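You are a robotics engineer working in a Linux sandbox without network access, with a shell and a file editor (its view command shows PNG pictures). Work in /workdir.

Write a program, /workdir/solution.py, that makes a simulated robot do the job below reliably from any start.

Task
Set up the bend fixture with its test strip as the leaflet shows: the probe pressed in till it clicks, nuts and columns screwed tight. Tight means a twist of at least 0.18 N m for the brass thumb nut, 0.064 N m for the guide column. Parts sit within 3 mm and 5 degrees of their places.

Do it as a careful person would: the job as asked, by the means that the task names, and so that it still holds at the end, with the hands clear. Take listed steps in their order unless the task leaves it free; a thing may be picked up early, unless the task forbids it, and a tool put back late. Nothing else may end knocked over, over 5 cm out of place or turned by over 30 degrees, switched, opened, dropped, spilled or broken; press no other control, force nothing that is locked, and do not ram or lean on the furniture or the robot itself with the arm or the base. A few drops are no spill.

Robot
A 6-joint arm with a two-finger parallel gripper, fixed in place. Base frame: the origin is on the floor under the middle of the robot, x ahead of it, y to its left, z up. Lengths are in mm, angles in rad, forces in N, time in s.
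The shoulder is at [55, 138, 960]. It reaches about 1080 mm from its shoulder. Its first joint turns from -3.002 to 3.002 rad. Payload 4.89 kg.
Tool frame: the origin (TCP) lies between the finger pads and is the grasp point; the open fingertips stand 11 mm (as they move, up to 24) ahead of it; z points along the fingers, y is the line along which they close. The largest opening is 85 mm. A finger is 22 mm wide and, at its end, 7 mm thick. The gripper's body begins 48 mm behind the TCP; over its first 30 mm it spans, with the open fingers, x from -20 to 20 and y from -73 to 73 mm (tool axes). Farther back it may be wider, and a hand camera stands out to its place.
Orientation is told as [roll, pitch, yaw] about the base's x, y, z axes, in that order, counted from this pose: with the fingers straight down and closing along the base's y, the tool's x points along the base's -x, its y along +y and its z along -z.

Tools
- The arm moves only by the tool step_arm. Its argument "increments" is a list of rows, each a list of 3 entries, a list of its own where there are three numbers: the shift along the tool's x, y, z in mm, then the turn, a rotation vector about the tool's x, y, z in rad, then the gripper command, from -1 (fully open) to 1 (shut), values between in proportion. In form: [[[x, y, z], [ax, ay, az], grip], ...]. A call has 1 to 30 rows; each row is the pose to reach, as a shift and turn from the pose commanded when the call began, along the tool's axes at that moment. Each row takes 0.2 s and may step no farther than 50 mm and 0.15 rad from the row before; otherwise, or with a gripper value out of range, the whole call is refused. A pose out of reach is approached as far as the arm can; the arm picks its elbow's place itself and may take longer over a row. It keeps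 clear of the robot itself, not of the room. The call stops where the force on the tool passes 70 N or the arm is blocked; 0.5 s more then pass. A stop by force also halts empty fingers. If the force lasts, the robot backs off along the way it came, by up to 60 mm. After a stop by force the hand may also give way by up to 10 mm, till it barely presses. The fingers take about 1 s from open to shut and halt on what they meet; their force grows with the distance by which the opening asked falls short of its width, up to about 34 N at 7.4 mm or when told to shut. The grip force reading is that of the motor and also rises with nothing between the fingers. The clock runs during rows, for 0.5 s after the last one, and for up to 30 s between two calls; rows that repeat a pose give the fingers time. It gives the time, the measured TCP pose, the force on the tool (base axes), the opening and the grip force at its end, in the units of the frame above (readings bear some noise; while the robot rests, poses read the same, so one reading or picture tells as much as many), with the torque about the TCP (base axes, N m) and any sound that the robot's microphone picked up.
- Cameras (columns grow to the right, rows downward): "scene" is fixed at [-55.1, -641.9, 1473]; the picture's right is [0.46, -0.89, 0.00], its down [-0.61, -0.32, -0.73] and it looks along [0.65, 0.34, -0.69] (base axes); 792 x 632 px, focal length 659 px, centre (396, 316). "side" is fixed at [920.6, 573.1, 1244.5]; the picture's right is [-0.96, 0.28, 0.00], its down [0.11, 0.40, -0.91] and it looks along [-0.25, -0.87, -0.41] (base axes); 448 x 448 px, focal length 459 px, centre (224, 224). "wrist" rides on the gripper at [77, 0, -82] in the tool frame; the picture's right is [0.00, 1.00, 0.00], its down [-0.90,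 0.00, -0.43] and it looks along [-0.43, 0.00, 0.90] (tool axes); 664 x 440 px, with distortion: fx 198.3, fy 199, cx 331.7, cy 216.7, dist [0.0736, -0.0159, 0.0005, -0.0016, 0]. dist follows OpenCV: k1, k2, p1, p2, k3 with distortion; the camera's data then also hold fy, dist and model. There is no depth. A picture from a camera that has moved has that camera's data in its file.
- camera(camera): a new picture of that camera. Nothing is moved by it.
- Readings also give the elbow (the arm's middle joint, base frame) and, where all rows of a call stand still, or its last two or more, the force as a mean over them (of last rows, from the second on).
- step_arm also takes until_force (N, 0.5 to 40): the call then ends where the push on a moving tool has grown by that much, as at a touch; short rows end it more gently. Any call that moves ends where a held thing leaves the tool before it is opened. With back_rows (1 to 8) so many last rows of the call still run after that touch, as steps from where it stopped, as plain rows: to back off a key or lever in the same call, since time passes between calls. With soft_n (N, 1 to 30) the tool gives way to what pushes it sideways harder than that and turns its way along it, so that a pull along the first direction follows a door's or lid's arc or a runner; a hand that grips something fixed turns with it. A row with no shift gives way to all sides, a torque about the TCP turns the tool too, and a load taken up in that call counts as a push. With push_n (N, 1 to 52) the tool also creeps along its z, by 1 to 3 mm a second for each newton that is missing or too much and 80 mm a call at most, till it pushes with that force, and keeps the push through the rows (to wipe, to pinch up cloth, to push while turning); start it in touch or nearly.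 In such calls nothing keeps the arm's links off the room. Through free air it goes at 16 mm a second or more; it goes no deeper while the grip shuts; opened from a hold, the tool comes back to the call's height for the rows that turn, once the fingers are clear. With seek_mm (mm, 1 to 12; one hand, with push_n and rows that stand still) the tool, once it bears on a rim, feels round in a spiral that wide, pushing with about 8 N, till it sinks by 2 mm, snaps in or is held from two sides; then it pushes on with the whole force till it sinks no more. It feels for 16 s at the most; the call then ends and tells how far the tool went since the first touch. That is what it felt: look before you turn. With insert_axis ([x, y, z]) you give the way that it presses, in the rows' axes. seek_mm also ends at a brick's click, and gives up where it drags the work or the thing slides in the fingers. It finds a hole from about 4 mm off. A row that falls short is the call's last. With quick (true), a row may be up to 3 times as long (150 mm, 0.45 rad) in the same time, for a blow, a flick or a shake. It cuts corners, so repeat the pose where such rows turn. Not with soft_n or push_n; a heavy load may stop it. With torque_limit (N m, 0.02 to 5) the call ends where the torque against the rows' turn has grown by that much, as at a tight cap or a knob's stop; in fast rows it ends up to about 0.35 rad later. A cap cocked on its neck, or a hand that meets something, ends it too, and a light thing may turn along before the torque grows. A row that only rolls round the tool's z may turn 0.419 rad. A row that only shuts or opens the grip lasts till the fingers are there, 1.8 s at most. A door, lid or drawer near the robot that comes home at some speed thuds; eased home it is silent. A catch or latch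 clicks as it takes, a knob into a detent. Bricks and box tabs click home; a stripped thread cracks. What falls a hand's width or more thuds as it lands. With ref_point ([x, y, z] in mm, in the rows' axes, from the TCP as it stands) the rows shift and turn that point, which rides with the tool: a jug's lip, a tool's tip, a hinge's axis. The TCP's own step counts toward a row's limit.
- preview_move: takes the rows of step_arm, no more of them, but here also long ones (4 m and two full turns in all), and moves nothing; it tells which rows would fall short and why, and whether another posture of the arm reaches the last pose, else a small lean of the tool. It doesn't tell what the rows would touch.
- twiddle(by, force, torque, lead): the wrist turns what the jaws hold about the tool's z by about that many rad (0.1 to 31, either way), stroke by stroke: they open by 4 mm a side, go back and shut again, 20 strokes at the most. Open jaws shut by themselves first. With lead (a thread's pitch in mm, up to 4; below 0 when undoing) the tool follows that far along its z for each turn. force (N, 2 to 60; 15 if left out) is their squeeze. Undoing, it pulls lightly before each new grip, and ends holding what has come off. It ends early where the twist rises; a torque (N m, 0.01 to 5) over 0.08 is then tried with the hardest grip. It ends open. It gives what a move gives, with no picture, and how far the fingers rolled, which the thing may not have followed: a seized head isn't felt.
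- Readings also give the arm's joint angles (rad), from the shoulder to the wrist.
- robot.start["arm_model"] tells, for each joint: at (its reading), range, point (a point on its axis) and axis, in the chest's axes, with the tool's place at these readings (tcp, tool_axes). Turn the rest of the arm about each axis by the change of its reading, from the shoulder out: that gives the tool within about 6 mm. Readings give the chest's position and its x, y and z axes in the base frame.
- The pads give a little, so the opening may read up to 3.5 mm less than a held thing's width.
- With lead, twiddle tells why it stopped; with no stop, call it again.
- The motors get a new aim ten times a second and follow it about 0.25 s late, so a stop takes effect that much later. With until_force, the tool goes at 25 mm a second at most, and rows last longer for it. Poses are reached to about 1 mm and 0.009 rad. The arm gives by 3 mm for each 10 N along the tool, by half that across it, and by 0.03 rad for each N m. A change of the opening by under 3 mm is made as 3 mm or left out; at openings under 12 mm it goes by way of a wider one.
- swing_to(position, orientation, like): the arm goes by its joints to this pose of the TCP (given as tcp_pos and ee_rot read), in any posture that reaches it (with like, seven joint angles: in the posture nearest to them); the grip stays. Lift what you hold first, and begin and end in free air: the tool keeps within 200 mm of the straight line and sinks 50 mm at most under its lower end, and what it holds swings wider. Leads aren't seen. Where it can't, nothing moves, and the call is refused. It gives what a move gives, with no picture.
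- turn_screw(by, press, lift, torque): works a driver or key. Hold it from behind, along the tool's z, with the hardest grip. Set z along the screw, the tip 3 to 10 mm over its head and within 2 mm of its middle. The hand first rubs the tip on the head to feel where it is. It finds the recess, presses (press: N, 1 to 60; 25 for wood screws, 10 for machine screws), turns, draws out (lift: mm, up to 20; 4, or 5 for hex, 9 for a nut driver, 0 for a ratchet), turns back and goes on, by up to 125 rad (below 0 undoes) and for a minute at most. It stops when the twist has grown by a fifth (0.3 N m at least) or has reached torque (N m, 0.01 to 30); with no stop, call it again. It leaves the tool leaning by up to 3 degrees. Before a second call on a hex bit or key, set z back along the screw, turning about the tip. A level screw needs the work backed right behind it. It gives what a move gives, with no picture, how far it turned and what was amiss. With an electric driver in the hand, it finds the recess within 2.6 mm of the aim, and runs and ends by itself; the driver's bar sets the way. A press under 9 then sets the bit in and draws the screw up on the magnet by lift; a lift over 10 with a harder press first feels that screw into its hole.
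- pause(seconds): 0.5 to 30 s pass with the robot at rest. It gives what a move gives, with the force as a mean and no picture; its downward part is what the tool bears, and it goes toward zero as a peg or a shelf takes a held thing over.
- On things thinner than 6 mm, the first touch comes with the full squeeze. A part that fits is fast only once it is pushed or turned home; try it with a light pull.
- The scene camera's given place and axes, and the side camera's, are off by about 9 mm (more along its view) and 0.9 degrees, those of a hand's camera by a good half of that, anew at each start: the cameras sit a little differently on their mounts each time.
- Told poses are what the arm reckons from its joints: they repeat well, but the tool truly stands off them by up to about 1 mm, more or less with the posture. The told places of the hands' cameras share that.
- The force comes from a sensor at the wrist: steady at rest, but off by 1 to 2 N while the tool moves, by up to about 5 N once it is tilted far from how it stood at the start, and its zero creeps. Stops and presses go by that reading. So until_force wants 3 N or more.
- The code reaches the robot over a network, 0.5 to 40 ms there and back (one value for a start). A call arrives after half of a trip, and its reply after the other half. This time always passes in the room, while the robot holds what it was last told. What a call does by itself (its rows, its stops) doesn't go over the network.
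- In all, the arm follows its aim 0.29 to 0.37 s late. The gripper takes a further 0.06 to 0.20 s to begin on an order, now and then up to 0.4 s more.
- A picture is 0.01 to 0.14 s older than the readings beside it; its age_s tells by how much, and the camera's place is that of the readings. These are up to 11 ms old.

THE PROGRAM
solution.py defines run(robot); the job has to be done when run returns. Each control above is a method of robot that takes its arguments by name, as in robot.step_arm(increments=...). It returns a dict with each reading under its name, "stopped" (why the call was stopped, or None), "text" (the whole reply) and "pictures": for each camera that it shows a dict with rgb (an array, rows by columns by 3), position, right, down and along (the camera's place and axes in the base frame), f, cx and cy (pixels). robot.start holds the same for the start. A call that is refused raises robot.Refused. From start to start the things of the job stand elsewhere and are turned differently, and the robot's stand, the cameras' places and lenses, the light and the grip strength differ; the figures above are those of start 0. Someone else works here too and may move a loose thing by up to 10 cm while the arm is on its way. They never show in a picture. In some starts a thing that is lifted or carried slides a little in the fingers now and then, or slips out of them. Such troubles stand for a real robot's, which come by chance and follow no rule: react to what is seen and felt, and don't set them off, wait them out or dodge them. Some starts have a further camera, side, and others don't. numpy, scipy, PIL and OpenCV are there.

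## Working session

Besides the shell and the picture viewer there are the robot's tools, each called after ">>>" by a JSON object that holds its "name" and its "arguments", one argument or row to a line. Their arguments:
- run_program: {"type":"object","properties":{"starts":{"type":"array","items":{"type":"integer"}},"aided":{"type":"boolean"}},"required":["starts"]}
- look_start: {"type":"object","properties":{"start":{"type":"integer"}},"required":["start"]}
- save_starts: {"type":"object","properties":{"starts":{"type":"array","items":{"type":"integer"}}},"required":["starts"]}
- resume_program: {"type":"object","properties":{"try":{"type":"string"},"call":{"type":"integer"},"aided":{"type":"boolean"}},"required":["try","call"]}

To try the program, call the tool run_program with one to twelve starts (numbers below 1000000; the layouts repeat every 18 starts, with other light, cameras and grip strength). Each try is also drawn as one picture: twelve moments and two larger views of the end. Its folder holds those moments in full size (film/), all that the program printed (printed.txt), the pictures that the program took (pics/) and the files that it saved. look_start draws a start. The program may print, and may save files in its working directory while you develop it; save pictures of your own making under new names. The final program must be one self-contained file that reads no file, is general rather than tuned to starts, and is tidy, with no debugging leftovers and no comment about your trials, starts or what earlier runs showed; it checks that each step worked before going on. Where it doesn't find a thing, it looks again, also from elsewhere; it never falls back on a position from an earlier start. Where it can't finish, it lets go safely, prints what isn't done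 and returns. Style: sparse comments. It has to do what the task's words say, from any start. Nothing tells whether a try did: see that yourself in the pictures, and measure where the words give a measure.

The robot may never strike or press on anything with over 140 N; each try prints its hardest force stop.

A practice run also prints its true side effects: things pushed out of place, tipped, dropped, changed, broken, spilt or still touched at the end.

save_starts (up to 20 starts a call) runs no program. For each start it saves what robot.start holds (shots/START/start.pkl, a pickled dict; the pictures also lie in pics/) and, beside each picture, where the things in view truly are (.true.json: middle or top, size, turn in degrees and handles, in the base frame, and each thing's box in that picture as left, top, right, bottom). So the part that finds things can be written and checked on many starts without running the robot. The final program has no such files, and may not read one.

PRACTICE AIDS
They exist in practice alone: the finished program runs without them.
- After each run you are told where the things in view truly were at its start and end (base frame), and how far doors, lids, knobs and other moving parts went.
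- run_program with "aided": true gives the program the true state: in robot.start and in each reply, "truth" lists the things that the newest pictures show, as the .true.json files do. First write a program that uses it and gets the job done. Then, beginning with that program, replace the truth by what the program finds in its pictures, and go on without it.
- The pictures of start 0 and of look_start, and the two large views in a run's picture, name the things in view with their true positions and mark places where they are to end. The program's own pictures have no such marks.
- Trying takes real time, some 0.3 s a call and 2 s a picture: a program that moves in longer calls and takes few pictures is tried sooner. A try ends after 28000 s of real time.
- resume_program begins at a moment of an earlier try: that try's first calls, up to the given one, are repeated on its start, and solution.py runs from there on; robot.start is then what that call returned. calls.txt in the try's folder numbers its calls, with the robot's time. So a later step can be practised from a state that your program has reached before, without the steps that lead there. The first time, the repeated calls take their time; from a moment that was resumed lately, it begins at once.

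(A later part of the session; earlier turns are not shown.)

```bash
cd /workdir; cat src/a_geom.py src/b_shapes.py src/c_hand.py
```

```text
"""Sets up the three-point bend fixture in the order of its leaflet.

Poses are 4x4 matrices in the base frame, in mm. Things are located by fitting their
shapes to wrist pictures; grasps and paths are planned against the same shapes.
"""
import functools
import itertools

import cv2
import numpy as np
from scipy import ndimage
from scipy.spatial import ConvexHull, cKDTree
from scipy.spatial.transform import Rotation

X, Y, Z = np.eye(3)
PI = np.pi


class Trouble(Exception):
    """A step did not work out."""


# ---------------------------------------------------------------- geometry

def unit(v):
    v = np.asarray(v, float)
    return v / (np.linalg.norm(v, axis=-1, keepdims=True) + 1e-12)


def rot(vector):
    return cv2.Rodrigues(np.asarray(vector, float))[0]


def rotvec(R):
    return Rotation.from_matrix(R[:3, :3]).as_rotvec()


def pose(p=(0, 0, 0), R=None):
    T = np.eye(4)
    T[:3, 3] = p
    if R is not None:
        T[:3, :3] = R
    return T


def turn(vector):
    return pose(R=rot(vector))


def inv(T):
    return pose(-T[:3, 3] @ T[:3, :3], T[:3, :3].T)


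def apply(T, P):
    return np.asarray(P, float) @ T[:3, :3].T + T[:3, 3]


def apply_each(poses, P):
    return P @ poses[:, :3, :3].transpose(0, 2, 1) + poses[:, None, :3, 3]


def shifted(T, by):
    return pose(by) @ T


def turned(T, vector, about):
    return pose(about) @ turn(vector) @ pose(-np.asarray(about)) @ T


def swing(a, b):
    """The shortest rotation vector that takes direction a to b."""
    axis = np.cross(a, b)
    return unit(axis) * np.arctan2(np.linalg.norm(axis), np.dot(a, b))


def blend(A, B, t):
    return pose(A[:3, 3] + t * (B[:3, 3] - A[:3, 3]), A[:3, :3] @ rot(t * rotvec(inv(A) @ B)))


def apart(A, B):
    return np.linalg.norm(A[:3, 3] - B[:3, 3]), np.linalg.norm(rotvec(inv(A) @ B))


def heading(v):
    return np.arctan2(v[..., 1], v[..., 0])


def wrap(a):
    return (a + PI) % (2 * PI) - PI


def best(scored):
    return max(scored, key=lambda entry: entry[0])


def ring(n):
    a = np.arange(n) * 2 * PI / n
    return np.c_[np.cos(a), np.sin(a), np.zeros(n)]


def spins(n):
    return np.array([turn(2 * PI * i / n * Z) for i in range(n)])


def grid(lo, hi, step):
    x, y = np.meshgrid(np.arange(lo[0], hi[0], step), np.arange(lo[1], hi[1], step))
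    return np.stack([x, y, 0 * x], -1).astype(float)


class Shape:
    """A union of convex solids, with its sharp edges and a coloured skin of points."""

    def __init__(self, step=3.0):
        self.step = step
        self.planes, self.starts = np.zeros((0, 4)), []
        self.corners = np.zeros((0, 3))
        self.edges = np.zeros((0, 6))
        self.rounds = np.zeros((0, 6))
        self.skin = np.zeros((0, 7))
        self.holes = []

    def spread(self, length):
        n = max(2, int(round(length / self.step)))
        return (np.arange(n)[:, None] + 0.5) / n

    def solid(self, corners):
        self.starts.append(len(self.planes))
        self.planes = np.vstack([self.planes, np.unique(ConvexHull(corners).equations.round(5), axis=0)])
        self.corners = np.vstack([self.corners, corners])
        self.centre = (self.corners.min(0) + self.corners.max(0)) / 2
        self.radius = np.linalg.norm(self.corners - self.centre, axis=1).max()

    def cover(self, points, normals, colour):
        normals = np.broadcast_to(normals, points.shape)
        self.skin = np.vstack([self.skin, np.c_[points, normals, np.full(len(points), colour)]])

    def line(self, a, b):
        a, b = np.array(a, float), np.array(b, float)
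        points = a + self.spread(np.linalg.norm(b - a)) * (b - a)
        self.edges = np.vstack([self.edges, np.c_[points, np.tile(unit(b - a), (len(points), 1))]])
        return self

    def circle(self, centre, r):
        u = ring(max(12, int(2 * PI * r / self.step)))
        self.edges = np.vstack([self.edges, np.c_[centre + r * u, np.cross(Z, u)]])
        return self

    def hole(self, centre, r):
        self.holes.append((np.array(centre, float), r))
        return self

    def box(self, lo, hi, colour=-1, edges=True, taper=0.0):
        lo, hi = np.minimum(lo, hi).astype(float), np.maximum(lo, hi).astype(float)
        corners = np.array(list(itertools.product(*zip(lo, hi))))
        corners[1::2, 0] += taper * np.array([1, 1, -1, -1])
        self.solid(corners)
        for i, j in itertools.combinations(range(8), 2):
            if edges and i ^ j in (1, 2, 4):
                self.line(corners[i], corners[j])
        grid = [a + self.spread(b - a)[:, 0] * (b - a) for a, b in zip(lo, hi)]
        for k, (end, sign) in itertools.product(range(3), ((lo, -1), (hi, 1))):
            face = np.array(list(itertools.product(*grid[:k], [end[k]], *grid[k + 1:])))
            self.cover(face, sign * np.eye(3)[k], colour)
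        return self

    def drum(self, r0, z0, z1, colour=-1, r1=None, at=(0, 0), edges=True, shows=1.0):
        """A cylinder or cone. A polished one mirrors the table at its sides and shows only part of its width."""
        r1 = r0 if r1 is None else r1
        foot = np.array([*at, 0.0])
        self.solid(np.vstack([foot + 1.01 * r * ring(16) + z * Z for r, z in ((r0, z0), (r1, z1))]))
        for r, z, sign in ((r0, z0, -1), (r1, z1, 1)):
            if edges:
                self.circle(foot + z * Z, r)
            for s in self.spread(r)[:, 0] * r:
                self.cover(foot + z * Z + s * ring(max(3, int(2 * PI * s / self.step))), sign * Z, colour)
        slope = (r1 - r0) / (z1 - z0)
        for z in z0 + self.spread(z1 - z0)[:, 0] * (z1 - z0):
            r = r0 + slope * (z - z0)
            u = ring(max(8, int(2 * PI * r / self.step)))
            self.cover(foot + z * Z + r * u, unit(u - slope * Z), colour)
            if edges:
                self.rounds = np.vstack([self.rounds, [[*at, z, shows * r, slope, side] for side in (-1, 1)]])
        return self

    def done(self):
        self.skin = self.skin[self.distance(self.skin[:, :3] + 0.5 * self.skin[:, 3:6]) > 0]
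        # Where two solids join flush there is no edge: half of what surrounds it is material.
        self.edges = self.edges[np.unique(self.edges[:, :3].round(2), axis=0, return_index=True)[1]]
        P, T = self.edges[:, :3], self.edges[:, 3:]
        a = unit(np.where(abs(T[:, 2:]) > 0.9, X, np.cross(T, Z)))
        around = ring(24) @ rot(0.13 * Z)
        filled = np.mean([self.distance(P + 1.5 * (i * a + j * np.cross(T, a))) < 0.1 for i, j, _ in around], 0)
        self.edges = self.edges[(abs(filled - 0.5) > 0.07) & (filled < 0.9)]
        for centre, r in self.holes:
            self.skin = self.skin[np.linalg.norm(self.skin[:, :3] - centre, axis=1) > r + 1]
            self.circle(centre, r)
        return self

    def distance(self, P):
        """Signed distance of points from the surface; an underestimate off the corners."""
        d = P @ self.planes[:, :3].T + self.planes[:, 3]
        return np.maximum.reduceat(d, self.starts, axis=-1).min(-1)

    def hides(self, P, eye, grow=-0.25):
        """Whether the shape, grown by so much, lies between each point and the eye."""
        d0 = (P @ self.planes[:, :3].T + self.planes[:, 3] - grow).astype(np.float32)
        d1 = (self.planes[:, :3] @ eye + self.planes[:, 3] - grow).astype(np.float32)
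        closing = d0 - d1
        t = d0 / np.where(closing == 0, np.float32(1e-6), closing)
        enter = np.maximum.reduceat(np.where(closing >= 0, t, 0), self.starts, axis=1)
        leave = np.minimum.reduceat(np.where(closing < 0, t, 1), self.starts, axis=1)
        return (np.maximum(enter, 0) < np.minimum(leave, 1)).any(1)

    def top(self, P, up):
        """How far along up from each point the shape ends; zero where it is missed."""
        slope = self.planes[:, :3] @ up
        slope[abs(slope) < 1e-6] = 1e-6
        t = -(P @ self.planes[:, :3].T + self.planes[:, 3]) / slope
        enter = np.maximum.reduceat(np.where(slope < 0, t, -np.inf), self.starts, axis=-1)
        leave = np.minimum.reduceat(np.where(slope > 0, t, np.inf), self.starts, axis=-1)
        return np.where(leave > enter, leave, 0).max(-1)

    def contour(self, eye):
        """Points and tangents of the edges and outlines that show from the eye."""
        centre, (r, slope, side) = self.rounds[:, :3], self.rounds[:, 3:].T
        to = eye - centre
        c = (r + slope * to[:, 2]) / (np.hypot(to[:, 0], to[:, 1]) + 1e-9)
        a = np.arctan2(to[:, 1], to[:, 0]) + side * np.arccos(np.clip(c, -1, 1))
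        u = np.c_[np.cos(a), np.sin(a), 0 * a]
        outline = np.c_[centre + r[:, None] * u, unit(slope[:, None] * u + Z)][abs(c) < 1]
        E = np.vstack([self.edges, outline])
        E = E[~self.hides(E[:, :3], eye)]
        return E[:, :3], E[:, 3:]


# ---------------------------------------------------------------- the things of the job

TABLE, GREEN, BLUE, RED, ORANGE, BLACK, STEEL, BRASS, BRONZE = range(9)

# Hue in degrees, saturation and lightness, all relative to the colour of the table top.
COLOURS = [(TABLE, (0, 360), (0, 0.07), (0.35, 9)), 
           (GREEN, (165, 222), (0.18, 9), (0.15, 9)), (BLUE, (225, 256), (0.48, 9), (0.15, 9)),
           (RED, (10, 41), (0.4, 9), (0.15, 9)), (ORANGE, (42, 63), (0.4, 9), (0.15, 9)),
           (BLACK, (0, 160), (0, 0.25), (0, 0.45)), (BLACK, (222, 290), (0.08, 0.52), (0, 0.9)),
           (STEEL, (226, 285), (0.07, 0.42), (0.28, 9)), (BRASS, (67, 115), (0.24, 9), (0.2, 9)),
           (BRONZE, (45, 72), (0.24, 9), (0.15, 9)), (BRASS, (67, 130), (0.08, 9), (1.1, 9)),
           (BRONZE, (40, 90), (0.08, 9), (1.1, 9))]

BED_TOP, BOARD_TOP, STUD_X, COLUMN_Y = 20.0, 6.0, 97.5, 49.0
STUD_HOLE, GROOVE = 26.5, -25.3
HOLDERS = {"washer": (-65, -66, 14), "pin": (-65, -6, 10.5), "bush": (-7, -6, 7),
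           "column": (62, 12, 9.3), "strip": (16, 78, 13.8)}


def bed_shape():
    bed = Shape(5).box((-125, -66, 0), (125, 66, BED_TOP), BLACK)
    for i in (-1, 1):
        bed.drum(4, BED_TOP, 46, at=(i * STUD_X, 0))
        for j in (-1, 1):
            bed.box((i * 32, j * 22.3, BED_TOP), (i * 112, j * 26.3, BED_TOP + 5))
    for y in (-COLUMN_Y, 0, COLUMN_Y):
        bed.hole((0, y, BED_TOP), 5.2)
    return bed.done()


def block_shape():
    block = Shape().box((-10.3, -20, 0), (40.5, 20, 10), STEEL).box((-40, -20, 0), (-10.3, 20, 23), STEEL)
    for x in (-40, -18.6):
        block.box((x, -20, 23), (x + 8.3, 20, 27.5)).box((x, -20, 27.5), (x + 8.3, 20, 30), STEEL, taper=2.1)
    for x, z in itertools.product((0, STUD_HOLE), (0, 10)):
        block.hole((x, 0, z), 5.2)
    return block.done()


def holders_shape(side):
    """The holders and the label of a kit board; side is the way along x that leads away from the bed."""
    holders = Shape(8).box((side * 45, -81, BOARD_TOP), (side * 71, -55, 22))
    holders.box((-39, -160, BOARD_TOP), (39, -143, BOARD_TOP + 0.2))
    holders.drum(10, BOARD_TOP, 20, at=(33, 113) if side > 0 else (62, 136))
    for name, r, top in (("washer", 6, 13.5), ("pin", 8, 20), ("bush", 15, 20), ("column", 8, 19)):
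        x, y, _ = HOLDERS[name]
        holders.drum(r, BOARD_TOP, top, at=(side * x, y))
    return holders.done()


def leaflet_shape():
    leaflet = Shape(10).box((-210, 0, -4), (210, 297, 0))
    picture = [(83, 18, 0), (194, 18, 0), (194, 86, 0), (83, 86, 0)]
    leaflet.done()
    for i in range(4):
        leaflet.line(picture[i - 1], picture[i])
    return leaflet


BED, LEAFLET = bed_shape(), leaflet_shape()
BOARD = Shape(8).box((-94, -164, 0), (94, 164, BOARD_TOP), GREEN).done()


class Kind:
    """A kind of part.

    ups: its axes that can point up when it lies about; the first `stable` may be used to set it down.
    same: the turns that leave it looking the same.
    grips: closing axis, width, the patch that the pads may bear on (two corners) and an extra cost.
    """

    def __init__(self, name, shape, colour, ups, stable, same, grips):
        self.name, self.shape, self.colour, self.grips = name, shape.done(), colour, grips
        self.ups, self.stable, self.same = np.array(ups), stable, same
        self.round = len(same) > 4

    def rests(self, up, count):
        """Its poses on the plane z = 0 with this axis up, turned about its middle."""
        T = turn(PI * X if up[2] < 0 else swing(up, Z)) @ pose(-self.shape.centre)
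        T = shifted(T, -apply(T, self.shape.corners)[:, 2].min() * Z)
        return spins(1 if self.round and up[2] else count) @ T


ROUND = spins(24)
FLIP = turn(PI * X)
KINDS = {kind.name: kind for kind in (
    Kind("head", Shape(4).box((-18, -66, 12.6), (18, 66, 30), BLUE).box((-17, -20, 0), (17, 20, 12.6), edges=False)
         .hole((0, 0, 30), 6.5).hole((0, -COLUMN_Y, 30), 13).hole((0, COLUMN_Y, 30), 13)
         .hole((0, -COLUMN_Y, 12.6), 13).hole((0, COLUMN_Y, 12.6), 13),
         BLUE, [Z, Y, X, -Z], 2, spins(2),
         [(X, 36, (0, y - 12, 15), (0, y + 12, 30), abs(y) / 20) for y in (0, -16, 16, -32, 32)]
         + [(Z, 17.4, (-12, 30, 21.3), (12, 44, 21.3), 2)]),
    Kind("strip", Shape(4).box((-62, -19, 0), (62, 19, 4.7), BRASS), BRASS, [Z], 1,
         np.vstack([spins(2), spins(2) @ turned(np.eye(4), PI * X, 2.35 * Z)]),
         [(Y, 38, (x - 12, 0, 0), (x + 12, 0, 4.7), abs(x) / 20) for x in (0, -20, 20, -40, 40)]),
    Kind("pin", Shape().drum(4, 0, 9.5).drum(6, 9.5, 55, RED), RED, [X, Z, -Z], 1, ROUND,
         [(Y, 12, (0, 0, 38), (0, 0, 55), 0), (Y, 12, (0, 0, 15), (0, 0, 35), 1)]),
    Kind("probe", Shape(2.5).drum(4.2, 0, 10, STEEL).drum(10, 10, 32, ORANGE).drum(2, 32, 44, STEEL),
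         ORANGE, [X, Z], 1, ROUND, [(Y, 19.7, (0, 0, 11), (0, 0, 31), 0)]),
    Kind("bush", Shape().drum(10.2, 0, 5, BRONZE, r1=11.7).drum(11.7, 5, 14, BRONZE).drum(15, 14, 26, BRONZE)
         .hole((0, 0, 26), 8.5).hole((0, 0, 0), 8.5),
         BRONZE, [Z, X, -Z], 2, ROUND, [(Y, 30, (0, 0, 15), (0, 0, 26), 0)]),
    Kind("nut", Shape().drum(8.7, 0, 9, BRASS).drum(13.4, 9, 21, BRASS).hole((0, 0, 21), 4.3).hole((0, 0, 0), 4.3),
         BRASS, [Z, X, -Z], 2, ROUND, [(Y, 26.8, (0, 0, 9), (0, 0, 21), 0)]),
    Kind("pad", Shape().drum(5, 0, 10, BLACK).drum(13, 10, 22, BLACK).drum(13, 22, 25, BLACK, r1=9),
         BLACK, [Z, X, -Z], 2, ROUND, [(Y, 25.8, (0, 0, 10), (0, 0, 22), 0)]),
    Kind("block", block_shape(), STEEL, [Z, X, Y, -Y, -Z], 4, spins(1),
         [(Y, 40, (-33, 0, 8), (-11, 0, 26), 0), (Y, 40, (-38, 0, 17), (-12, 0, 29), 1),
          (Y, 40, (-12, 0, 0), (12, 0, 10), 1.5), (X, 29.7, (-25.1, -12, 12), (-25.1, 12, 27), 0.7)]),
    Kind("column", Shape().drum(4, 0, 10).drum(7.9, 10, 104, STEEL).drum(7.9, 104, 107, STEEL, r1=6),
         STEEL, [X, Z, -Z], 1, ROUND, [(Y, 15.7, (0, 0, 84), (0, 0, 104), 0), (Y, 15.7, (0, 0, 50), (0, 0, 70), 1)]),
    Kind("roller", Shape().drum(9, -27, -22, STEEL, shows=0.85).drum(6, -22, 22, STEEL, shows=0.85)
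         .drum(9, 22, 27, STEEL, shows=0.85), STEEL, [X, Z], 1, np.vstack([ROUND, ROUND @ FLIP]),
         [(Z, 54, (-5, -5, 0), (5, 5, 0), 0), (Y, 12, (0, 0, -8), (0, 0, 8), 1)]),
    Kind("washer", Shape(2.5).drum(9.8, 0, 2.6, STEEL).hole((0, 0, 2.6), 4.5).hole((0, 0, 0), 4.5), STEEL, [Z], 1,
         np.vstack([ROUND, ROUND @ turned(np.eye(4), PI * X, 1.3 * Z)]), [(Y, 19.2, (0, 0, 0), (0, 0, 2.6), 0)]),
)}


# ---------------------------------------------------------------- the hand

DOWN = np.diag([-1.0, 1, -1])
CAMERA = pose((77, 0, -82), rot(-0.4450 * Y) @ rot(PI / 2 * Z))


def reach(width):
    """How far the fingertips stand ahead of the TCP at this opening."""
    return np.sqrt(57.5 ** 2 - (width / 2 - 5.7) ** 2) - 33.2


@functools.cache
def hand_shape(width):
    hand, half, tip = Shape(3.7), width / 2, reach(width)
    for s in (-1, 1):
        hand.step = 3.7
        hand.box((-11, s * half, tip), (11, s * (half + 7.5), tip - 38))
        hand.box((-8, s * (half + 7.5), tip - 5), (8, s * (half + 14), tip - 38))
        hand.step = 8
        hand.box((-19.5, s * (half + 1), tip - 38), (19.5, s * (half + 18), tip - 52))
        hand.box((-14, s * (half + 10), tip - 44), (14, s * (half + 32), tip - 64))
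        hand.box((-20, s * 15, tip - 64), (20, s * (52 + 0.27 * width), -108))
    hand.box((-20, -30, -48), (20, 30, -105))
    hand.step = 11
    hand.drum(40, -200, -102)
    hand.box((-57, -22, -85), (-33, 22, -125))
    hand.box((35, -8, -98), (70, 8, -130)).box((66, -22, -80), (100, 22, -116))
    hand.points = np.vstack([hand.done().skin[:, :3], hand.corners, hand.edges[:, :3]])
    return hand
```

```bash
cd /workdir; cat src/d_view.py src/e_arm.py
```

```text
# ---------------------------------------------------------------- pictures

SURE = 0.27


class View:
    """A picture with its camera; mount corrects the camera's told place."""

    def __init__(self, picture, mount=None, width=None):
        axes = np.array([picture["right"], picture["down"], picture["along"]], float).T
        self.told = pose(picture["position"], Rotation.from_matrix(axes).as_matrix())
        self.rgb = np.asarray(picture["rgb"], np.float32)
        self.f = np.array([picture["f"], picture.get("fy") or picture["f"]], float)
        self.c = np.array([picture["cx"], picture["cy"]], float) - 0.5
        self.dist = np.zeros(5) if picture.get("dist") is None else np.array(picture["dist"], float)
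        self.width, self.classes = width, None
        self.mount(np.eye(4) if mount is None else mount)

    def mount(self, correction):
        self.pose = self.told @ correction
        self.eye = self.pose[:3, 3]
        self.tool = self.told @ inv(CAMERA)
        blocked = np.zeros(self.rgb.shape[:2], np.uint8)
        if self.width is not None:
            corners = apply(self.tool, hand_shape(round(self.width)).corners)
            for box in corners[:88].reshape(-1, 8, 3):
                uv = self.project(box, clip=False)
                cv2.fillConvexPoly(blocked, cv2.convexHull(uv.round().astype(np.int32)), 1)
            blocked = cv2.dilate(blocked, np.ones((3, 3), np.uint8))
        blocked[:3] = blocked[-3:] = blocked[:, :3] = blocked[:, -3:] = 1
        self.free = blocked == 0

    def project(self, P, camera=None, clip=True):
        camera = self.pose if camera is None else camera
        Q = (P - camera[:3, 3]) @ camera[:3, :3]
        depth = np.maximum(Q[..., 2], 1.0)
        x, y = Q[..., 0] / depth, Q[..., 1] / depth
        k1, k2, p1, p2, k3 = self.dist
        r2 = np.minimum(x * x + y * y, 3.9)
        gain = 1 + r2 * (k1 + r2 * (k2 + r2 * k3))
        uv = np.stack([x * gain + 2 * p1 * x * y + p2 * (r2 + 2 * x * x),
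                       y * gain + 2 * p2 * x * y + p1 * (r2 + 2 * y * y)], -1) * self.f + self.c
        return np.where((r2 < 3.9)[..., None], uv, -9.0) if clip else uv

    def at(self, image, uv):
        h, w = self.free.shape
        return image[np.clip(uv[..., 1] + 0.5, 0, h - 1).astype(int), np.clip(uv[..., 0] + 0.5, 0, w - 1).astype(int)]

    def sees(self, P):
        return self.at(self.free, self.project(P))

    def colours(self, white):
        """A bit for each colour that a pixel may have."""
        if self.classes is None:
            rgb = cv2.GaussianBlur(self.rgb, (0, 0), 0.7) + 3
            rgb /= white[rgb.mean(2).astype(int)]
            r, g, b = (rgb / rgb.mean(2, keepdims=True)).transpose(2, 0, 1)
            u, v = r - g, (r + g) / 2 - b
            measures = np.degrees(np.arctan2(v, u)) % 360, np.hypot(u, v), rgb.max(2)
            self.classes = np.zeros(r.shape, np.uint16)
            for colour, *ranges in COLOURS:
                fits = np.all([(lo <= m) & (m <= hi) for m, (lo, hi) in zip(measures, ranges)], 0)
                self.classes[fits] |= 1 << colour
        return self.classes

    def contour(self, shape, T, others=()):
        """The visible edge points of a shape at pose T: own coordinates, pixels and pixel normals."""
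        P, tangent = shape.contour(apply(inv(T), self.eye))
        world = apply(T, P)
        uv = self.project(world)
        along = self.project(apply(T, P + 0.1 * tangent)) - uv
        length = np.linalg.norm(along, axis=1) * np.linalg.norm(world - self.eye, axis=1) / self.f[0]
        keep = self.at(self.free, uv) & (length > 0.035) & ~self.covered(world, others)
        return P[keep], uv[keep], unit(along[keep] @ [[0, 1], [-1, 0]])

    def covered(self, P, others):
        hidden = np.zeros(len(P), bool)
        ray = unit(P - self.eye)
        for shape, T in others:
            near = np.linalg.norm(np.cross(ray, apply(T, shape.centre) - self.eye), axis=1) < shape.radius
            if near.any():
                hidden[near] |= shape.hides(apply(inv(T), P[near] - 4 * ray[near]), apply(inv(T), self.eye), 0.3)
        return hidden

    def edges(self, uv, normal, span):
        """The best edge within span pixels of each point along its normal: offset and strength."""
        if not len(uv):
            return np.zeros(0), np.zeros(0)
        s = np.arange(-np.ceil(span) - 1.5, np.ceil(span) + 1.6, 0.5)
        line = uv[:, None] + normal[:, None] * s[:, None]
        side = (normal @ [[0, 1], [-1, 0]])[:, None]
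        taps = [(line + k * side).astype(np.float32) for k in (-0.8, 0, 0.8)]
        light = (sum(cv2.remap(self.rgb, q, None, cv2.INTER_CUBIC) for q in taps).clip(1) / 765) ** 2.2
        step = (light[:, 2:] - light[:, :-2]) * 116 / (light.mean(1, keepdims=True) + 0.004) ** 0.545
        G = np.sqrt((step ** 2).mean(2))
        a, b, c = G[:, :-2], G[:, 1:-1], G[:, 2:]
        offset = s[2:-2] + 0.25 * (a - c) / np.minimum(a - 2 * b + c, -1e-6)
        strength = b ** 2 / (b ** 2 + 7.0 ** 2)
        merit = ((b >= a) & (b >= c)) * strength * b ** 0.3 * np.exp(-(s[2:-2] / span) ** 2)
        pick = np.arange(len(uv)), merit.argmax(1)
        found = merit[pick] > 0
        return offset[pick] * found, strength[pick] * found


def table_white(views, frame):
    """The table top's colour, with the tint that it takes at each brightness."""
    P = grid((-520, -190), (520, 160), 12).reshape(-1, 3)
    P = apply(frame, P[BED.distance(P) > 25])
    rgb = np.vstack([view.at(view.rgb, view.project(P[view.sees(P)])) for view in views]) + 3
    light = rgb.mean(1)
    tint = rgb / light[:, None]
    bare = abs(tint - np.median(tint[light > np.median(light)], 0)).max(1) < 0.08
    for _ in range(3):
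        slope, base = np.polyfit(light[bare], tint[bare], 1)
        bare = abs(tint - base - light[:, None] * slope).max(1) < 0.035
    usual = np.median(light[bare])
    return usual * (base + np.arange(260.0).clip(0.6 * usual)[:, None] * slope)


def closest(views, point, count, seen=True):
    views = [view for view in views if not seen or view.sees(point)]
    return sorted(views, key=lambda view: np.linalg.norm(view.eye - point))[:count]


def fit(shape, T, views, spans=(4, 3, 2, 1.5, 1), slack=(20, 20, 20, 0.5, 0.5, 0.5), others=(), axes=np.eye(3)):
    """Moves a shape till its edges lie on those in the views. Slack tells how far it may shift and turn."""
    moved, firm = np.zeros(6), np.diag(1 / np.square(slack))
    for span in spans:
        middle = apply(T, shape.centre)
        J, gaps, weights = [np.zeros((0, 6))], [[]], [[]]
        for view in views:
            P, uv, normal = view.contour(shape, T, others)
            if len(P) > 3:
                world = apply(T, P)
                pull = np.stack([((view.project(world + 0.1 * e) - uv) * normal).sum(1) * 10 for e in (X, Y, Z)], 1)
                pull[abs(pull).max(1) > 20] = 0
                J.append(np.c_[pull @ axes, np.cross(world - middle, pull) @ axes])
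                offset, strength = view.edges(uv, normal, span)
                gaps.append(offset)
                weights.append(strength)
        J, gaps, weights = np.vstack(J), np.concatenate(gaps), np.concatenate(weights)
        step = np.zeros(6)
        for scale in (0.8, 0.5, 0.35, 0.35):
            w = 2 * weights / (1 + ((gaps - J @ step) / (scale * span)) ** 2) ** 2 / span
            step = np.linalg.solve((J.T * w) @ J + firm, (J.T * w) @ gaps - firm @ moved)
        moved += step
        T = shifted(turned(T, axes @ step[3:], middle), axes @ step[:3])
    return T


def edge_support(shape, T, views, others=()):
    """The share of a shape's visible edges that the views bear out."""
    marks = [np.zeros(4)]
    for view in views:
        _, uv, normal = view.contour(shape, T, others)
        offset, strength = view.edges(uv, normal, 1.5)
        marks.append(strength * np.exp(-(offset / 0.9) ** 2))
    return np.concatenate(marks).mean()


def colour_support(shape, T, views, white, others=()):
    """The share of a shape's visible skin that has its colour. Metal counts only where it mirrors the ceiling."""
    marks = [np.full(2, 0.5)]
    skin = shape.skin[shape.skin[:, 6] >= 0]
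    for view in views:
        eye = apply(inv(T), view.eye)
        ray = unit(eye - skin[:, :3])
        facing = (ray * skin[:, 3:6]).sum(1)
        mirrored = (2 * facing[:, None] * skin[:, 3:6] - ray) @ T[2, :3]
        shown = skin[(facing > 0.35) & ((skin[:, 6] < BLACK) | (mirrored > 0.2))]
        shown = shown[~shape.hides(shown[:, :3], eye)]
        P = apply(T, shown[:, :3])
        keep = view.sees(P) & ~view.covered(P, others)
        marks.append(view.at(view.colours(white), view.project(P[keep])) >> shown[keep, 6].astype(int) & 1)
    return np.concatenate(marks).mean()


def calibrate(views, bed, mount, spans):
    """Finds the wrist camera's true mount and the bed's pose together, from views of the bed."""
    firm = np.diag(1 / np.square([8, 8, 12, 0.02, 0.02, 0.02, 50, 50, 50, 1]))
    for span in spans:
        J, gaps, weights = [], [], []
        for view in views:
            view.mount(mount)
            P, uv, normal = view.contour(BED, bed)
            top = abs(P[:, 2] - BED_TOP) < 0.1
            top &= (abs(P[:, 0]) < 10) | (abs(P[:, 0]) > 120) | (abs(P[:, 1]) > 60)
            world, uv, normal = apply(bed, P[top]), uv[top], normal[top]
            pull = np.stack([((view.project(world + 0.1 * e) - uv) * normal).sum(1) * 10 for e in (X, Y, Z)], 1)
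            pull[abs(pull).max(1) > 20] = 0
            R = view.pose[:3, :3]
            J.append(np.c_[-pull @ R, -np.cross(world - view.eye, pull) @ R,
                           pull, np.cross(world - bed[:3, 3], pull)[:, 2]])
            offset, strength = view.edges(uv, normal, span)
            gaps.append(offset)
            weights.append(strength)
        J, gaps, weights = np.vstack(J), np.concatenate(gaps), np.concatenate(weights)
        moved, step = np.r_[mount[:3, 3], rotvec(mount), np.zeros(4)], np.zeros(10)
        for scale in (1, 0.6, 0.4, 0.3):
            w = weights / (1 + ((gaps - J @ step) / (scale * span)) ** 2)
            step = np.linalg.solve((J.T * w) @ J + firm, (J.T * w) @ gaps - firm @ moved)
        mount = mount @ pose(step[:3], rot(step[3:6]))
        bed = shifted(bed @ turn(step[9] * Z), step[6:9])
    for view in views:
        view.mount(mount)
    return mount, bed


# ---------------------------------------------------------------- the arm

class Kinematics:
    """Closed-form inverse kinematics for the elbow-up posture, with the lengths of the told model."""

    def __init__(self, start):
        model = start["arm_model"]
        chest = pose(start["chest position"], np.array(start["chest axes"]).T)
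        P, axes = apply(chest, model["point"]), unit(model["axis"]) @ chest[:3, :3].T
        P[6] = P[5] + (P[6] - P[5]) @ axes[5] * axes[5]
        flat = P - np.outer((P - P[0]) @ axes[1], axes[1])
        self.base, self.offset = P[0], (P[6] - P[0]) @ axes[1]
        self.upper, self.fore, self.wrist = (np.linalg.norm(flat[j] - flat[i]) for i, j in ((1, 3), (3, 4), (4, 6)))
        self.hand = np.linalg.norm(apply(chest, model["tcp"]) - P[6])
        self.limits = np.delete(np.array(model["range"]), 2, 0)

    def solve(self, T):
        """Joint angles and points along the links for a tool pose, or None out of reach."""
        z = T[:3, 2]
        flange = T[:3, 3] - self.hand * z
        out = np.hypot(*(flange - self.base)[:2])
        if out < self.offset + 60:
            return None
        q1 = heading(flange - self.base) - np.arcsin(self.offset / out)
        u, n = np.array([np.cos(q1), np.sin(q1), 0]), np.array([-np.sin(q1), np.cos(q1), 0])
        lean = np.arctan2(-z @ u, -z[2])
        w = np.cos(lean) * u - np.sin(lean) * Z
        wrist = flange - self.wrist * w - self.offset * n
        a, b = (wrist - self.base) @ u, (wrist - self.base)[2]
        bend = (a * a + b * b - self.upper ** 2 - self.fore ** 2) / (2 * self.upper * self.fore)
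        if abs(bend) > 1:
            return None
        q3 = np.arccos(bend)
        q2 = np.arctan2(a, b) - np.arctan2(self.fore * np.sin(q3), self.upper + self.fore * bend)
        q = np.array([q1, q2, q3, q2 + q3 - lean, np.arccos(np.clip(z @ n, -1, 1)),
                      np.arctan2(w @ T[:3, 1], -w @ T[:3, 0])])
        elbow = self.base + self.upper * (np.sin(q2) * u + np.cos(q2) * Z)
        links = [flange, flange - 0.5 * self.wrist * w]
        links += [wrist + k * n for k in (0, 70, 140)] + [wrist + k * (elbow - wrist) for k in (0.15, 0.3, 0.5, 0.75)]
        return q, np.array(links)

    def within(self, q, margin=0.06):
        return bool(np.all(q > self.limits[:, 0] + margin) and np.all(q < self.limits[:, 1] - margin))

    def path(self, A, B):
        """Poses on a straight line from A to B, rolling the way that the last joint allows."""
        ends = self.solve(A), self.solve(B)
        tip = swing(A[:3, 2], B[:3, 2])
        roll = rotvec((rot(tip) @ A[:3, :3]).T @ B[:3, :3])[2]

        def between(t, by):
            return pose(A[:3, 3] + t * (B - A)[:3, 3], rot(t * tip) @ A[:3, :3] @ rot(t * by * Z))

        if ends[0] and ends[1]:
            steps = [self.solve(between(t, roll)) for t in np.linspace(0, 1, 7)]
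            last = np.unwrap([s[0][5] for s in steps if s])
            roll += 2 * PI * np.round((ends[1][0][5] - last[-1]) / (2 * PI))
        n = int(max(apart(A, B)[0] / 22, np.hypot(np.linalg.norm(tip), roll) / 0.13)) + 1
        return [between((i + 1) / n, roll) for i in range(n)]


class Arm:
    def __init__(self, robot):
        self.robot = robot
        self.kinematics = Kinematics(robot.start)
        self.mount = np.eye(4)
        self.offsets = []
        self.sounds = ""
        self.read(robot.start)
        self.aim = self.pose
        self.opening = min(85.0, self.width)

    def read(self, reply):
        self.reply = reply
        self.told = pose(reply["tcp_pos"], Rotation.from_euler("xyz", reply["ee_rot"]).as_matrix() @ DOWN)
        self.pose = shifted(self.told, np.mean(self.offsets, 0)) if self.offsets else self.told
        self.width = reply["grip_width"]
        self.force = np.array(reply.get("mean force", reply["force"]), float)
        self.sounds += str(reply.get("sound", ""))
        return reply

    def look(self):
        """A wrist picture. Its place is the finer reading of the tool's pose, and sets the frame for all."""
        view = View(self.robot.camera(camera="wrist")["pictures"]["wrist"], self.mount, self.width)
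        self.offsets.append(view.tool[:3, 3] - self.told[:3, 3])
        self.pose = view.tool
        return view

    def rows(self, poses, **options):
        """Runs through the poses, one a row. True if nothing stopped it."""
        grip = float(np.clip(1 - self.opening / 42.5, -1, 1))
        for i in range(0, len(poses), 30):
            steps = [inv(self.aim) @ T for T in poses[i:i + 30]]
            reply = self.read(self.robot.step_arm(
                increments=[[T[:3, 3].tolist(), rotvec(T).tolist(), grip] for T in steps], **options))
            self.aim = self.aim @ steps[-1]
            stopped = reply["stopped"] or "out of reach" in reply["text"]
            if stopped or "push_n" in options:
                self.resync()
                return not stopped
        return True

    def resync(self):
        self.aim = self.pose

    def line(self, T, step=20.0, hold=0, **options):
        shift, angle = apart(self.aim, T)
        n = int(max(shift / step, angle / 0.12)) + 1
        return self.rows([blend(self.aim, T, (i + 1) / n) for i in range(n)] + [T] * hold, **options)

    def grip(self, opening):
        self.opening = opening
        self.rows([self.aim])
        return self.width
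```

```bash
cd /workdir; cat src/f_world.py; cat src/y_log.py
```

```text
# ---------------------------------------------------------------- the bench

DBG = []
LEVEL = (20, 20, 20, 1e-5, 1e-5, 0.5)
FLAT = (20, 20, 1e-3, 1e-5, 1e-5, 0.5)


class Thing:
    def __init__(self, shape, T, kind=None):
        self.shape, self.pose, self.kind = shape, T, kind
        self.placed = False

    @property
    def middle(self):
        return apply(self.pose, self.shape.centre)


class Relief:
    """The heights of things above the table, one cell a millimetre."""
    LO, HI = np.array([-750, -400]), np.array([750, 500])

    def __init__(self, frame, things, under=None):
        self.local = inv(frame)
        heights = np.zeros((self.HI - self.LO)[::-1], np.float32) if under is None else under.maps[0].copy()
        for thing in things:
            T = self.local @ thing.pose
            corners = apply(T, thing.shape.corners)[:, :2]
            lo, hi = np.clip([corners.min(0) - 1, corners.max(0) + 2], self.LO, self.HI).astype(int)
            (i, j), (k, m) = lo - self.LO, hi - self.LO
            if k > i and m > j:
                top = thing.shape.top(apply(inv(T), grid(lo, hi, 1)), T[2, :3])
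                heights[j:m, i:k] = np.maximum(heights[j:m, i:k], top)
        self.maps = {0: heights}

    def room(self, P, margin=0):
        """The height of points above everything within the margin around them."""
        if margin not in self.maps:
            form = cv2.MORPH_ELLIPSE if margin < 8 else cv2.MORPH_RECT
            self.maps[margin] = cv2.dilate(self.maps[0], cv2.getStructuringElement(form, (2 * margin + 1,) * 2))
        Q = apply(self.local, P)
        cell = np.clip(Q[..., :2] - self.LO + 0.5, 0, self.HI - self.LO - 1).astype(int)
        return Q[..., 2] - self.maps[margin][cell[..., 1], cell[..., 0]]


def stamp(layer, shape, colour, T, step):
    """How much better a top view matches inside than around the shape, for every shift of pose T."""
    P = apply(T, shape.skin[:, :3])
    top = (shape.skin[:, 3:6] @ T[2, :3] > 0.6) & (shape.skin[:, 6] == colour)
    top = P[top & ~shape.hides(shape.skin[:, :3], 1e4 * T[2, :3])]
    n = int(shape.radius / step) + 4
    cells = grid((-n, -n), (n + 1, n + 1), 1)[..., :2] * step
    gap, nearest = cKDTree(top[:, :2]).query(cells)
    beside = cKDTree(P[:, :2]).query(cells)[0]
    inside, around = gap < 0.72 * shape.step, (beside > shape.step) & (beside < shape.step + 2.2 * step)
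    kernel = inside / max(inside.sum(), 1) - around / around.sum()
    levels = np.round(top[nearest, 2] / 5) * 5
    return sum(cv2.filter2D(layer(level), -1, kernel * (levels == level)) for level in np.unique(levels[kernel != 0]))


def peaks(layer, shape, colour, poses, cells, count):
    """The best matches as (score, pose), with up to three turns for each place."""
    step = cells[0, 1, 0] - cells[0, 0, 0]
    scores = np.array([stamp(layer, shape, colour, T, step) for T in poses])
    size = (len(poses) // 8 * 2 + 1, *(int(0.5 * shape.radius / step) * 2 + 1,) * 2)
    best = np.argwhere((scores == ndimage.maximum_filter(scores, size, mode="wrap")) & (scores > 0.08))
    found = []
    for k, i, j in sorted(best, key=lambda index: -scores[tuple(index)]):
        if sum(np.linalg.norm(apply(T, shape.centre)[:2] - cells[i, j, :2]) < shape.radius for _, T in found) < 3:
            found.append((scores[k, i, j], shifted(poses[k], cells[i, j])))
        if len(found) == count:
            break
    return found


def find_bed(view, middle, size, heights):
    """The bed's likeliest pose in one picture, as a dark slab at one of these heights, and its support."""
    light = view.rgb[..., 0]
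    cells = grid(middle[:2] - size, middle[:2] + size, 6)
    guesses = []
    for height in heights:
        uv = view.project(cells + (height + BED_TOP) * Z)
        top, seen = view.at(light, uv), view.at(view.free, uv)
        around = ndimage.grey_closing(ndimage.median_filter(top * seen, 5), 33)
        dark = np.where(seen, np.clip(4.4 - 5 * top / (around + 1), 0, 1), 0.3)
        guesses += peaks(lambda _: dark, BED, BLACK, spins(36)[:18], cells + height * Z, 5)
    guesses.sort(key=lambda guess: -guess[0])
    fits = [fit(BED, T, [view], (10, 8, 6, 4, 3, 2, 1.5), (60, 60, 60, 1e-5, 1e-5, 0.5)) for _, T in guesses]
    return best([(edge_support(BED, T, [view]), T) for T in fits] + [(0, None)])


class Bench:
    """What is known of the table. Its frame lies under the bed, with y leading away from the robot."""

    def __init__(self, frame):
        self.frame = frame
        self.bed = Thing(BED, frame)
        self.leaflet = Thing(LEAFLET, frame @ pose((0, 186, 6), rot(1.055 * X)))
        self.boards, self.holders, self.parts = [], [], []
        self.ground = Relief(frame, [self.bed, self.leaflet])
        self.outline = self.white = None

    def relief(self, without=()):
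        return Relief(self.frame, [part for part in self.parts if part not in without], self.ground)

    def others(self, *without):
        things = [self.bed, self.leaflet] + self.holders + self.parts
        return [(thing.shape, thing.pose) for thing in things if thing not in without]

    def inland(self, cells):
        """How far places in the bench's frame lie from the table's edge."""
        return np.minimum(cells[..., :2] - self.outline[0], self.outline[1] - cells[..., :2]).min(-1)

    def layers(self, views, cells):
        """A function that tells how well the views agree on a colour at a height over the cells."""
        @functools.cache
        def samples(level):
            P = apply(self.frame, cells + level * Z)
            pixels = [view.project(P) for view in views]
            weights = [view.at(view.free, uv) * (300 ** 2 / ((P - view.eye) ** 2).sum(-1)) ** 2
                       for view, uv in zip(views, pixels)]
            colours = [view.at(view.colours(self.white), uv) for view, uv in zip(views, pixels)]
            return np.array(colours), (weights / (sum(weights) + 0.05)).astype(np.float32)

        @functools.cache
        def layer(colour, level):
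            colours, weights = samples(level)
            return ((colours >> colour & 1) * weights).sum(0)
        return layer

    def chart(self, views):
        """Finds the table's outline, the leaflet, the kit boards and the parts in their holders."""
        self.white = table_white(views, self.frame)
        cells = grid(Relief.LO, Relief.HI, 3)
        layer = self.layers(views, cells)
        bare = layer(TABLE, 0) + layer(GREEN, 0) > 0.5
        inner = (abs(cells[..., 0]) > 220) & (abs(cells[..., 0]) < 560), abs(cells[..., 1]) < 190
        self.outline = np.array([Relief.LO, Relief.HI], float)
        for axis, band in enumerate(inner[::-1]):
            along = cells[..., axis].mean(axis)
            off = along[(bare & band).sum(axis) < 0.55 * band.sum(axis)]
            beyond = (420, 180)[axis]
            self.outline[:, axis] = off[off < -beyond].max(initial=along[0]), off[off > beyond].min(initial=along[-1])

        near = closest(views, self.leaflet.pose[:3, 3], 8, seen=False)
        tries = [fit(LEAFLET, shifted(self.leaflet.pose, self.frame[:3, :3] @ (x, y, 0)), near, (8, 6, 4, 3, 2), FLAT)
                 for x in range(-45, 46, 15) for y in (-15, 0, 15)]
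        self.leaflet.pose = max(tries, key=lambda T: edge_support(LEAFLET, T, near))

        seats = []
        for side in (-1, 1):
            green = layer(GREEN, 5) * (side * cells[..., 0] > 0)
            for _, T in peaks(lambda _: green, BOARD, GREEN, spins(48)[np.arange(-12, 12)], cells, 1):
                T = self.frame @ T
                T = fit(BOARD, T, closest(views, T[:3, 3], 6), (8, 6, 4, 3, 2, 1.5), FLAT)
                self.boards.append(Thing(BOARD, T))
                self.holders.append(Thing(holders_shape(side), T))
                seats += [(KINDS[name], T @ pose((side * x, y, z))) for name, (x, y, z) in HOLDERS.items()]
        self.ground = Relief(self.frame, [self.bed, self.leaflet] + self.boards + self.holders)
        for kind, T in seats:
            near = closest(views, T[:3, 3], 4)
            found = fit(kind.shape, T, near, (3, 2, 1.5, 1), FLAT, self.others())
            if self.score(kind, found, near, self.others()) > SURE and apart(T, found)[0] < 5:
                self.parts.append(Thing(kind.shape, found, kind))

    def score(self, kind, T, views, others):
        """How well the views bear out a part at this pose, from 0 to 1."""
        colour = colour_support(kind.shape, T, views, self.white, others)
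        return edge_support(kind.shape, T, views, others) * min(1.0, 0.2 + 1.2 * colour)

    def refine(self, kind, T, views, others, relief):
        """Fits a part, as lying flat unless the views speak against it. Gives score and pose."""
        shape = kind.shape
        free = fit(shape, T, views, others=others)
        up = max(np.vstack([kind.ups @ S[:3, :3] for S in kind.same]), key=lambda u: u @ free[2, :3])
        if kind.round and abs(up[2]) < 0.5:
            up = unit(free[2, :3] * (1, 1, 0))
        flat = turned(free, swing(free[:3, :3] @ up, Z), apply(free, shape.centre))
        flat = shifted(flat, -np.percentile(underside(shape, flat, relief), 10) * Z)
        flat = fit(shape, flat, views, (3, 2, 1.5, 1), FLAT, others)
        sunk = -np.percentile(relief.room(apply(free, shape.skin[:, :3])), 1)
        doubt = 0.06 + 0.03 * max(0, abs(sunk) - 1.5)
        return best([(self.score(kind, flat, views, others), flat),
                     (self.score(kind, free, views, others) - doubt, free)])

    def search(self, names, views, around=None, size=170):
        """Looks for loose parts, on the whole table or around a point; adds and gives those found."""
        middle = None if around is None else apply(inv(self.frame), around)[:2]
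        cells = grid((-660, -260), (660, 360), 3) if around is None else grid(middle - size, middle + size, 2.5)
        known = self.relief([part for part in self.parts if not part.placed])
        cells[..., 2] = ndimage.median_filter(-known.room(apply(self.frame, cells)), 9)
        layer, found = self.layers(views, cells), []
        for kind in (kind for name, kind in KINDS.items() for _ in range(names.count(name))):
            steel = kind.colour in (STEEL, BLACK)
            alike = [self.leaflet] + [self.bed] * steel + self.holders * (kind.name in ("roller", "washer"))
            cover = Relief(self.frame, alike + [part for part in self.parts if steel or not part.placed])
            vacant = (cover.room(apply(self.frame, cells * (1, 1, 0)), 2) > -1) & (cells[..., 1] > self.outline[0, 1])
            fits = []
            for i, up in enumerate(kind.ups):
                for match, T in peaks(lambda level: layer(kind.colour, level) * vacant,
                                      kind.shape, kind.colour, kind.rests(up, 24), cells, 4 if i else 10):
                    T = self.frame @ T
                    near = closest(views, apply(T, kind.shape.centre), 4)
                    score, T = self.refine(kind, T, near, self.others(), known)
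                    DBG.append((kind.name, match, score, T))
                    if score > SURE and not self.taken(kind.shape, T):
                        fits.append((score + 0.3 * match - 0.03 * (i > 0), T))
            if fits:
                found.append(Thing(kind.shape, best(fits)[1], kind))
                self.parts.append(found[-1])
        return found

    def taken(self, shape, T):
        P = apply(T, shape.skin[:, :3] - 1.2 * shape.skin[:, 3:6])
        return any(np.mean(part.shape.distance(apply(inv(part.pose), P)) < 0) > 0.12 for part in self.parts)


def underside(shape, T, relief):
    """The room beneath the lowest points of a shape."""
    P = apply(T, shape.skin[:, :3])
    low = P[P[:, 2] < P[:, 2].min() + 1]
    low[:, 2] = apply(T, shape.corners)[:, 2].min()
    return relief.room(low)


import pickle, time
np.set_printoptions(suppress=True, linewidth=200, precision=2)
KIND={'bend fixture bed':'bed','support block':'block','thick washer':'washer','support roller':'roller','stop pin':'pin','bronze bush':'bush','brass test strip':'strip','loading head':'head','load pad':'pad','deflection probe':'probe','brass thumb nut':'nut','guide column':'column'}
class Rec:
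    def __init__(s,r): s.r=r; s.start=r.start; s.Refused=r.Refused; s.log=[]; s.last=r.start; s.tag=''; s.n=0; s.verbose=False
    def __getattr__(s,name):
        def f(**kw):
            out=getattr(s.r,name)(**kw); s.n+=1
            if name=='camera':
                c=dict(out['pictures'][kw['camera']]); c.update(tag=s.tag,n=s.n,cam=kw['camera'],read={k:v for k,v in s.last.items() if k!='pictures'},truth=out.get('truth')); s.log.append(c); s.truth=out.get('truth')
            elif name!='preview_move':
                s.last=out
                o={k:v for k,v in kw.items() if k!='increments'}
                extra=[l for l in out['text'].split('\n') if l.split(':')[0] not in('t','tcp_pos','ee_rot','force','mean force','wrist_torque','grip_width','gripper_force','joint angles','elbow','chest position','chest axes') and not l.startswith('joints allow')]
                if o or extra or s.verbose: print(f"  #{s.n} t{out['t']} {name} {o} p{out['tcp_pos']} r{out['ee_rot']} F{out.get('mean force',out['force'])} M{out['wrist_torque']} w{out['grip_width']} g{out['gripper_force']}",' | '.join(extra))
            return out
        return f
    def save(s): pickle.dump(s.log,open('log.pkl','wb'))
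def tpose(t):
    k=KIND[t['name']];S=SHAPES[k];R=rot(np.radians(t['yaw'])*Z)
    if k=='roller': R=R@rot(PI/2*X)
    elif t['tilt']>170: R=R@rot(PI*X)
    return pose(t['centre'],R)@pose(-S.centre)
def tool(p,yaw,tilt=0): return pose(p,rot(yaw*Z)@DOWN@rot(tilt*Y))
def travel(A,T,z=900):
    A.resync()
    a=shifted(A.aim,[0,0,max(0,z-A.aim[2,3])]);b=shifted(T,[0,0,max(0,z-T[2,3])]);K=A.kinematics
    A.rows(K.path(A.aim,a)+K.path(a,b)+K.path(b,T)); A.resync()
def exact(A,T,n=2):
    for i in range(n):
        A.resync(); A.line(shifted(T,[0,0,2*(n-1-i)]))
    A.resync()
def run(robot):
    r=Rec(robot)
    try: main(r)
    finally: r.save()
```

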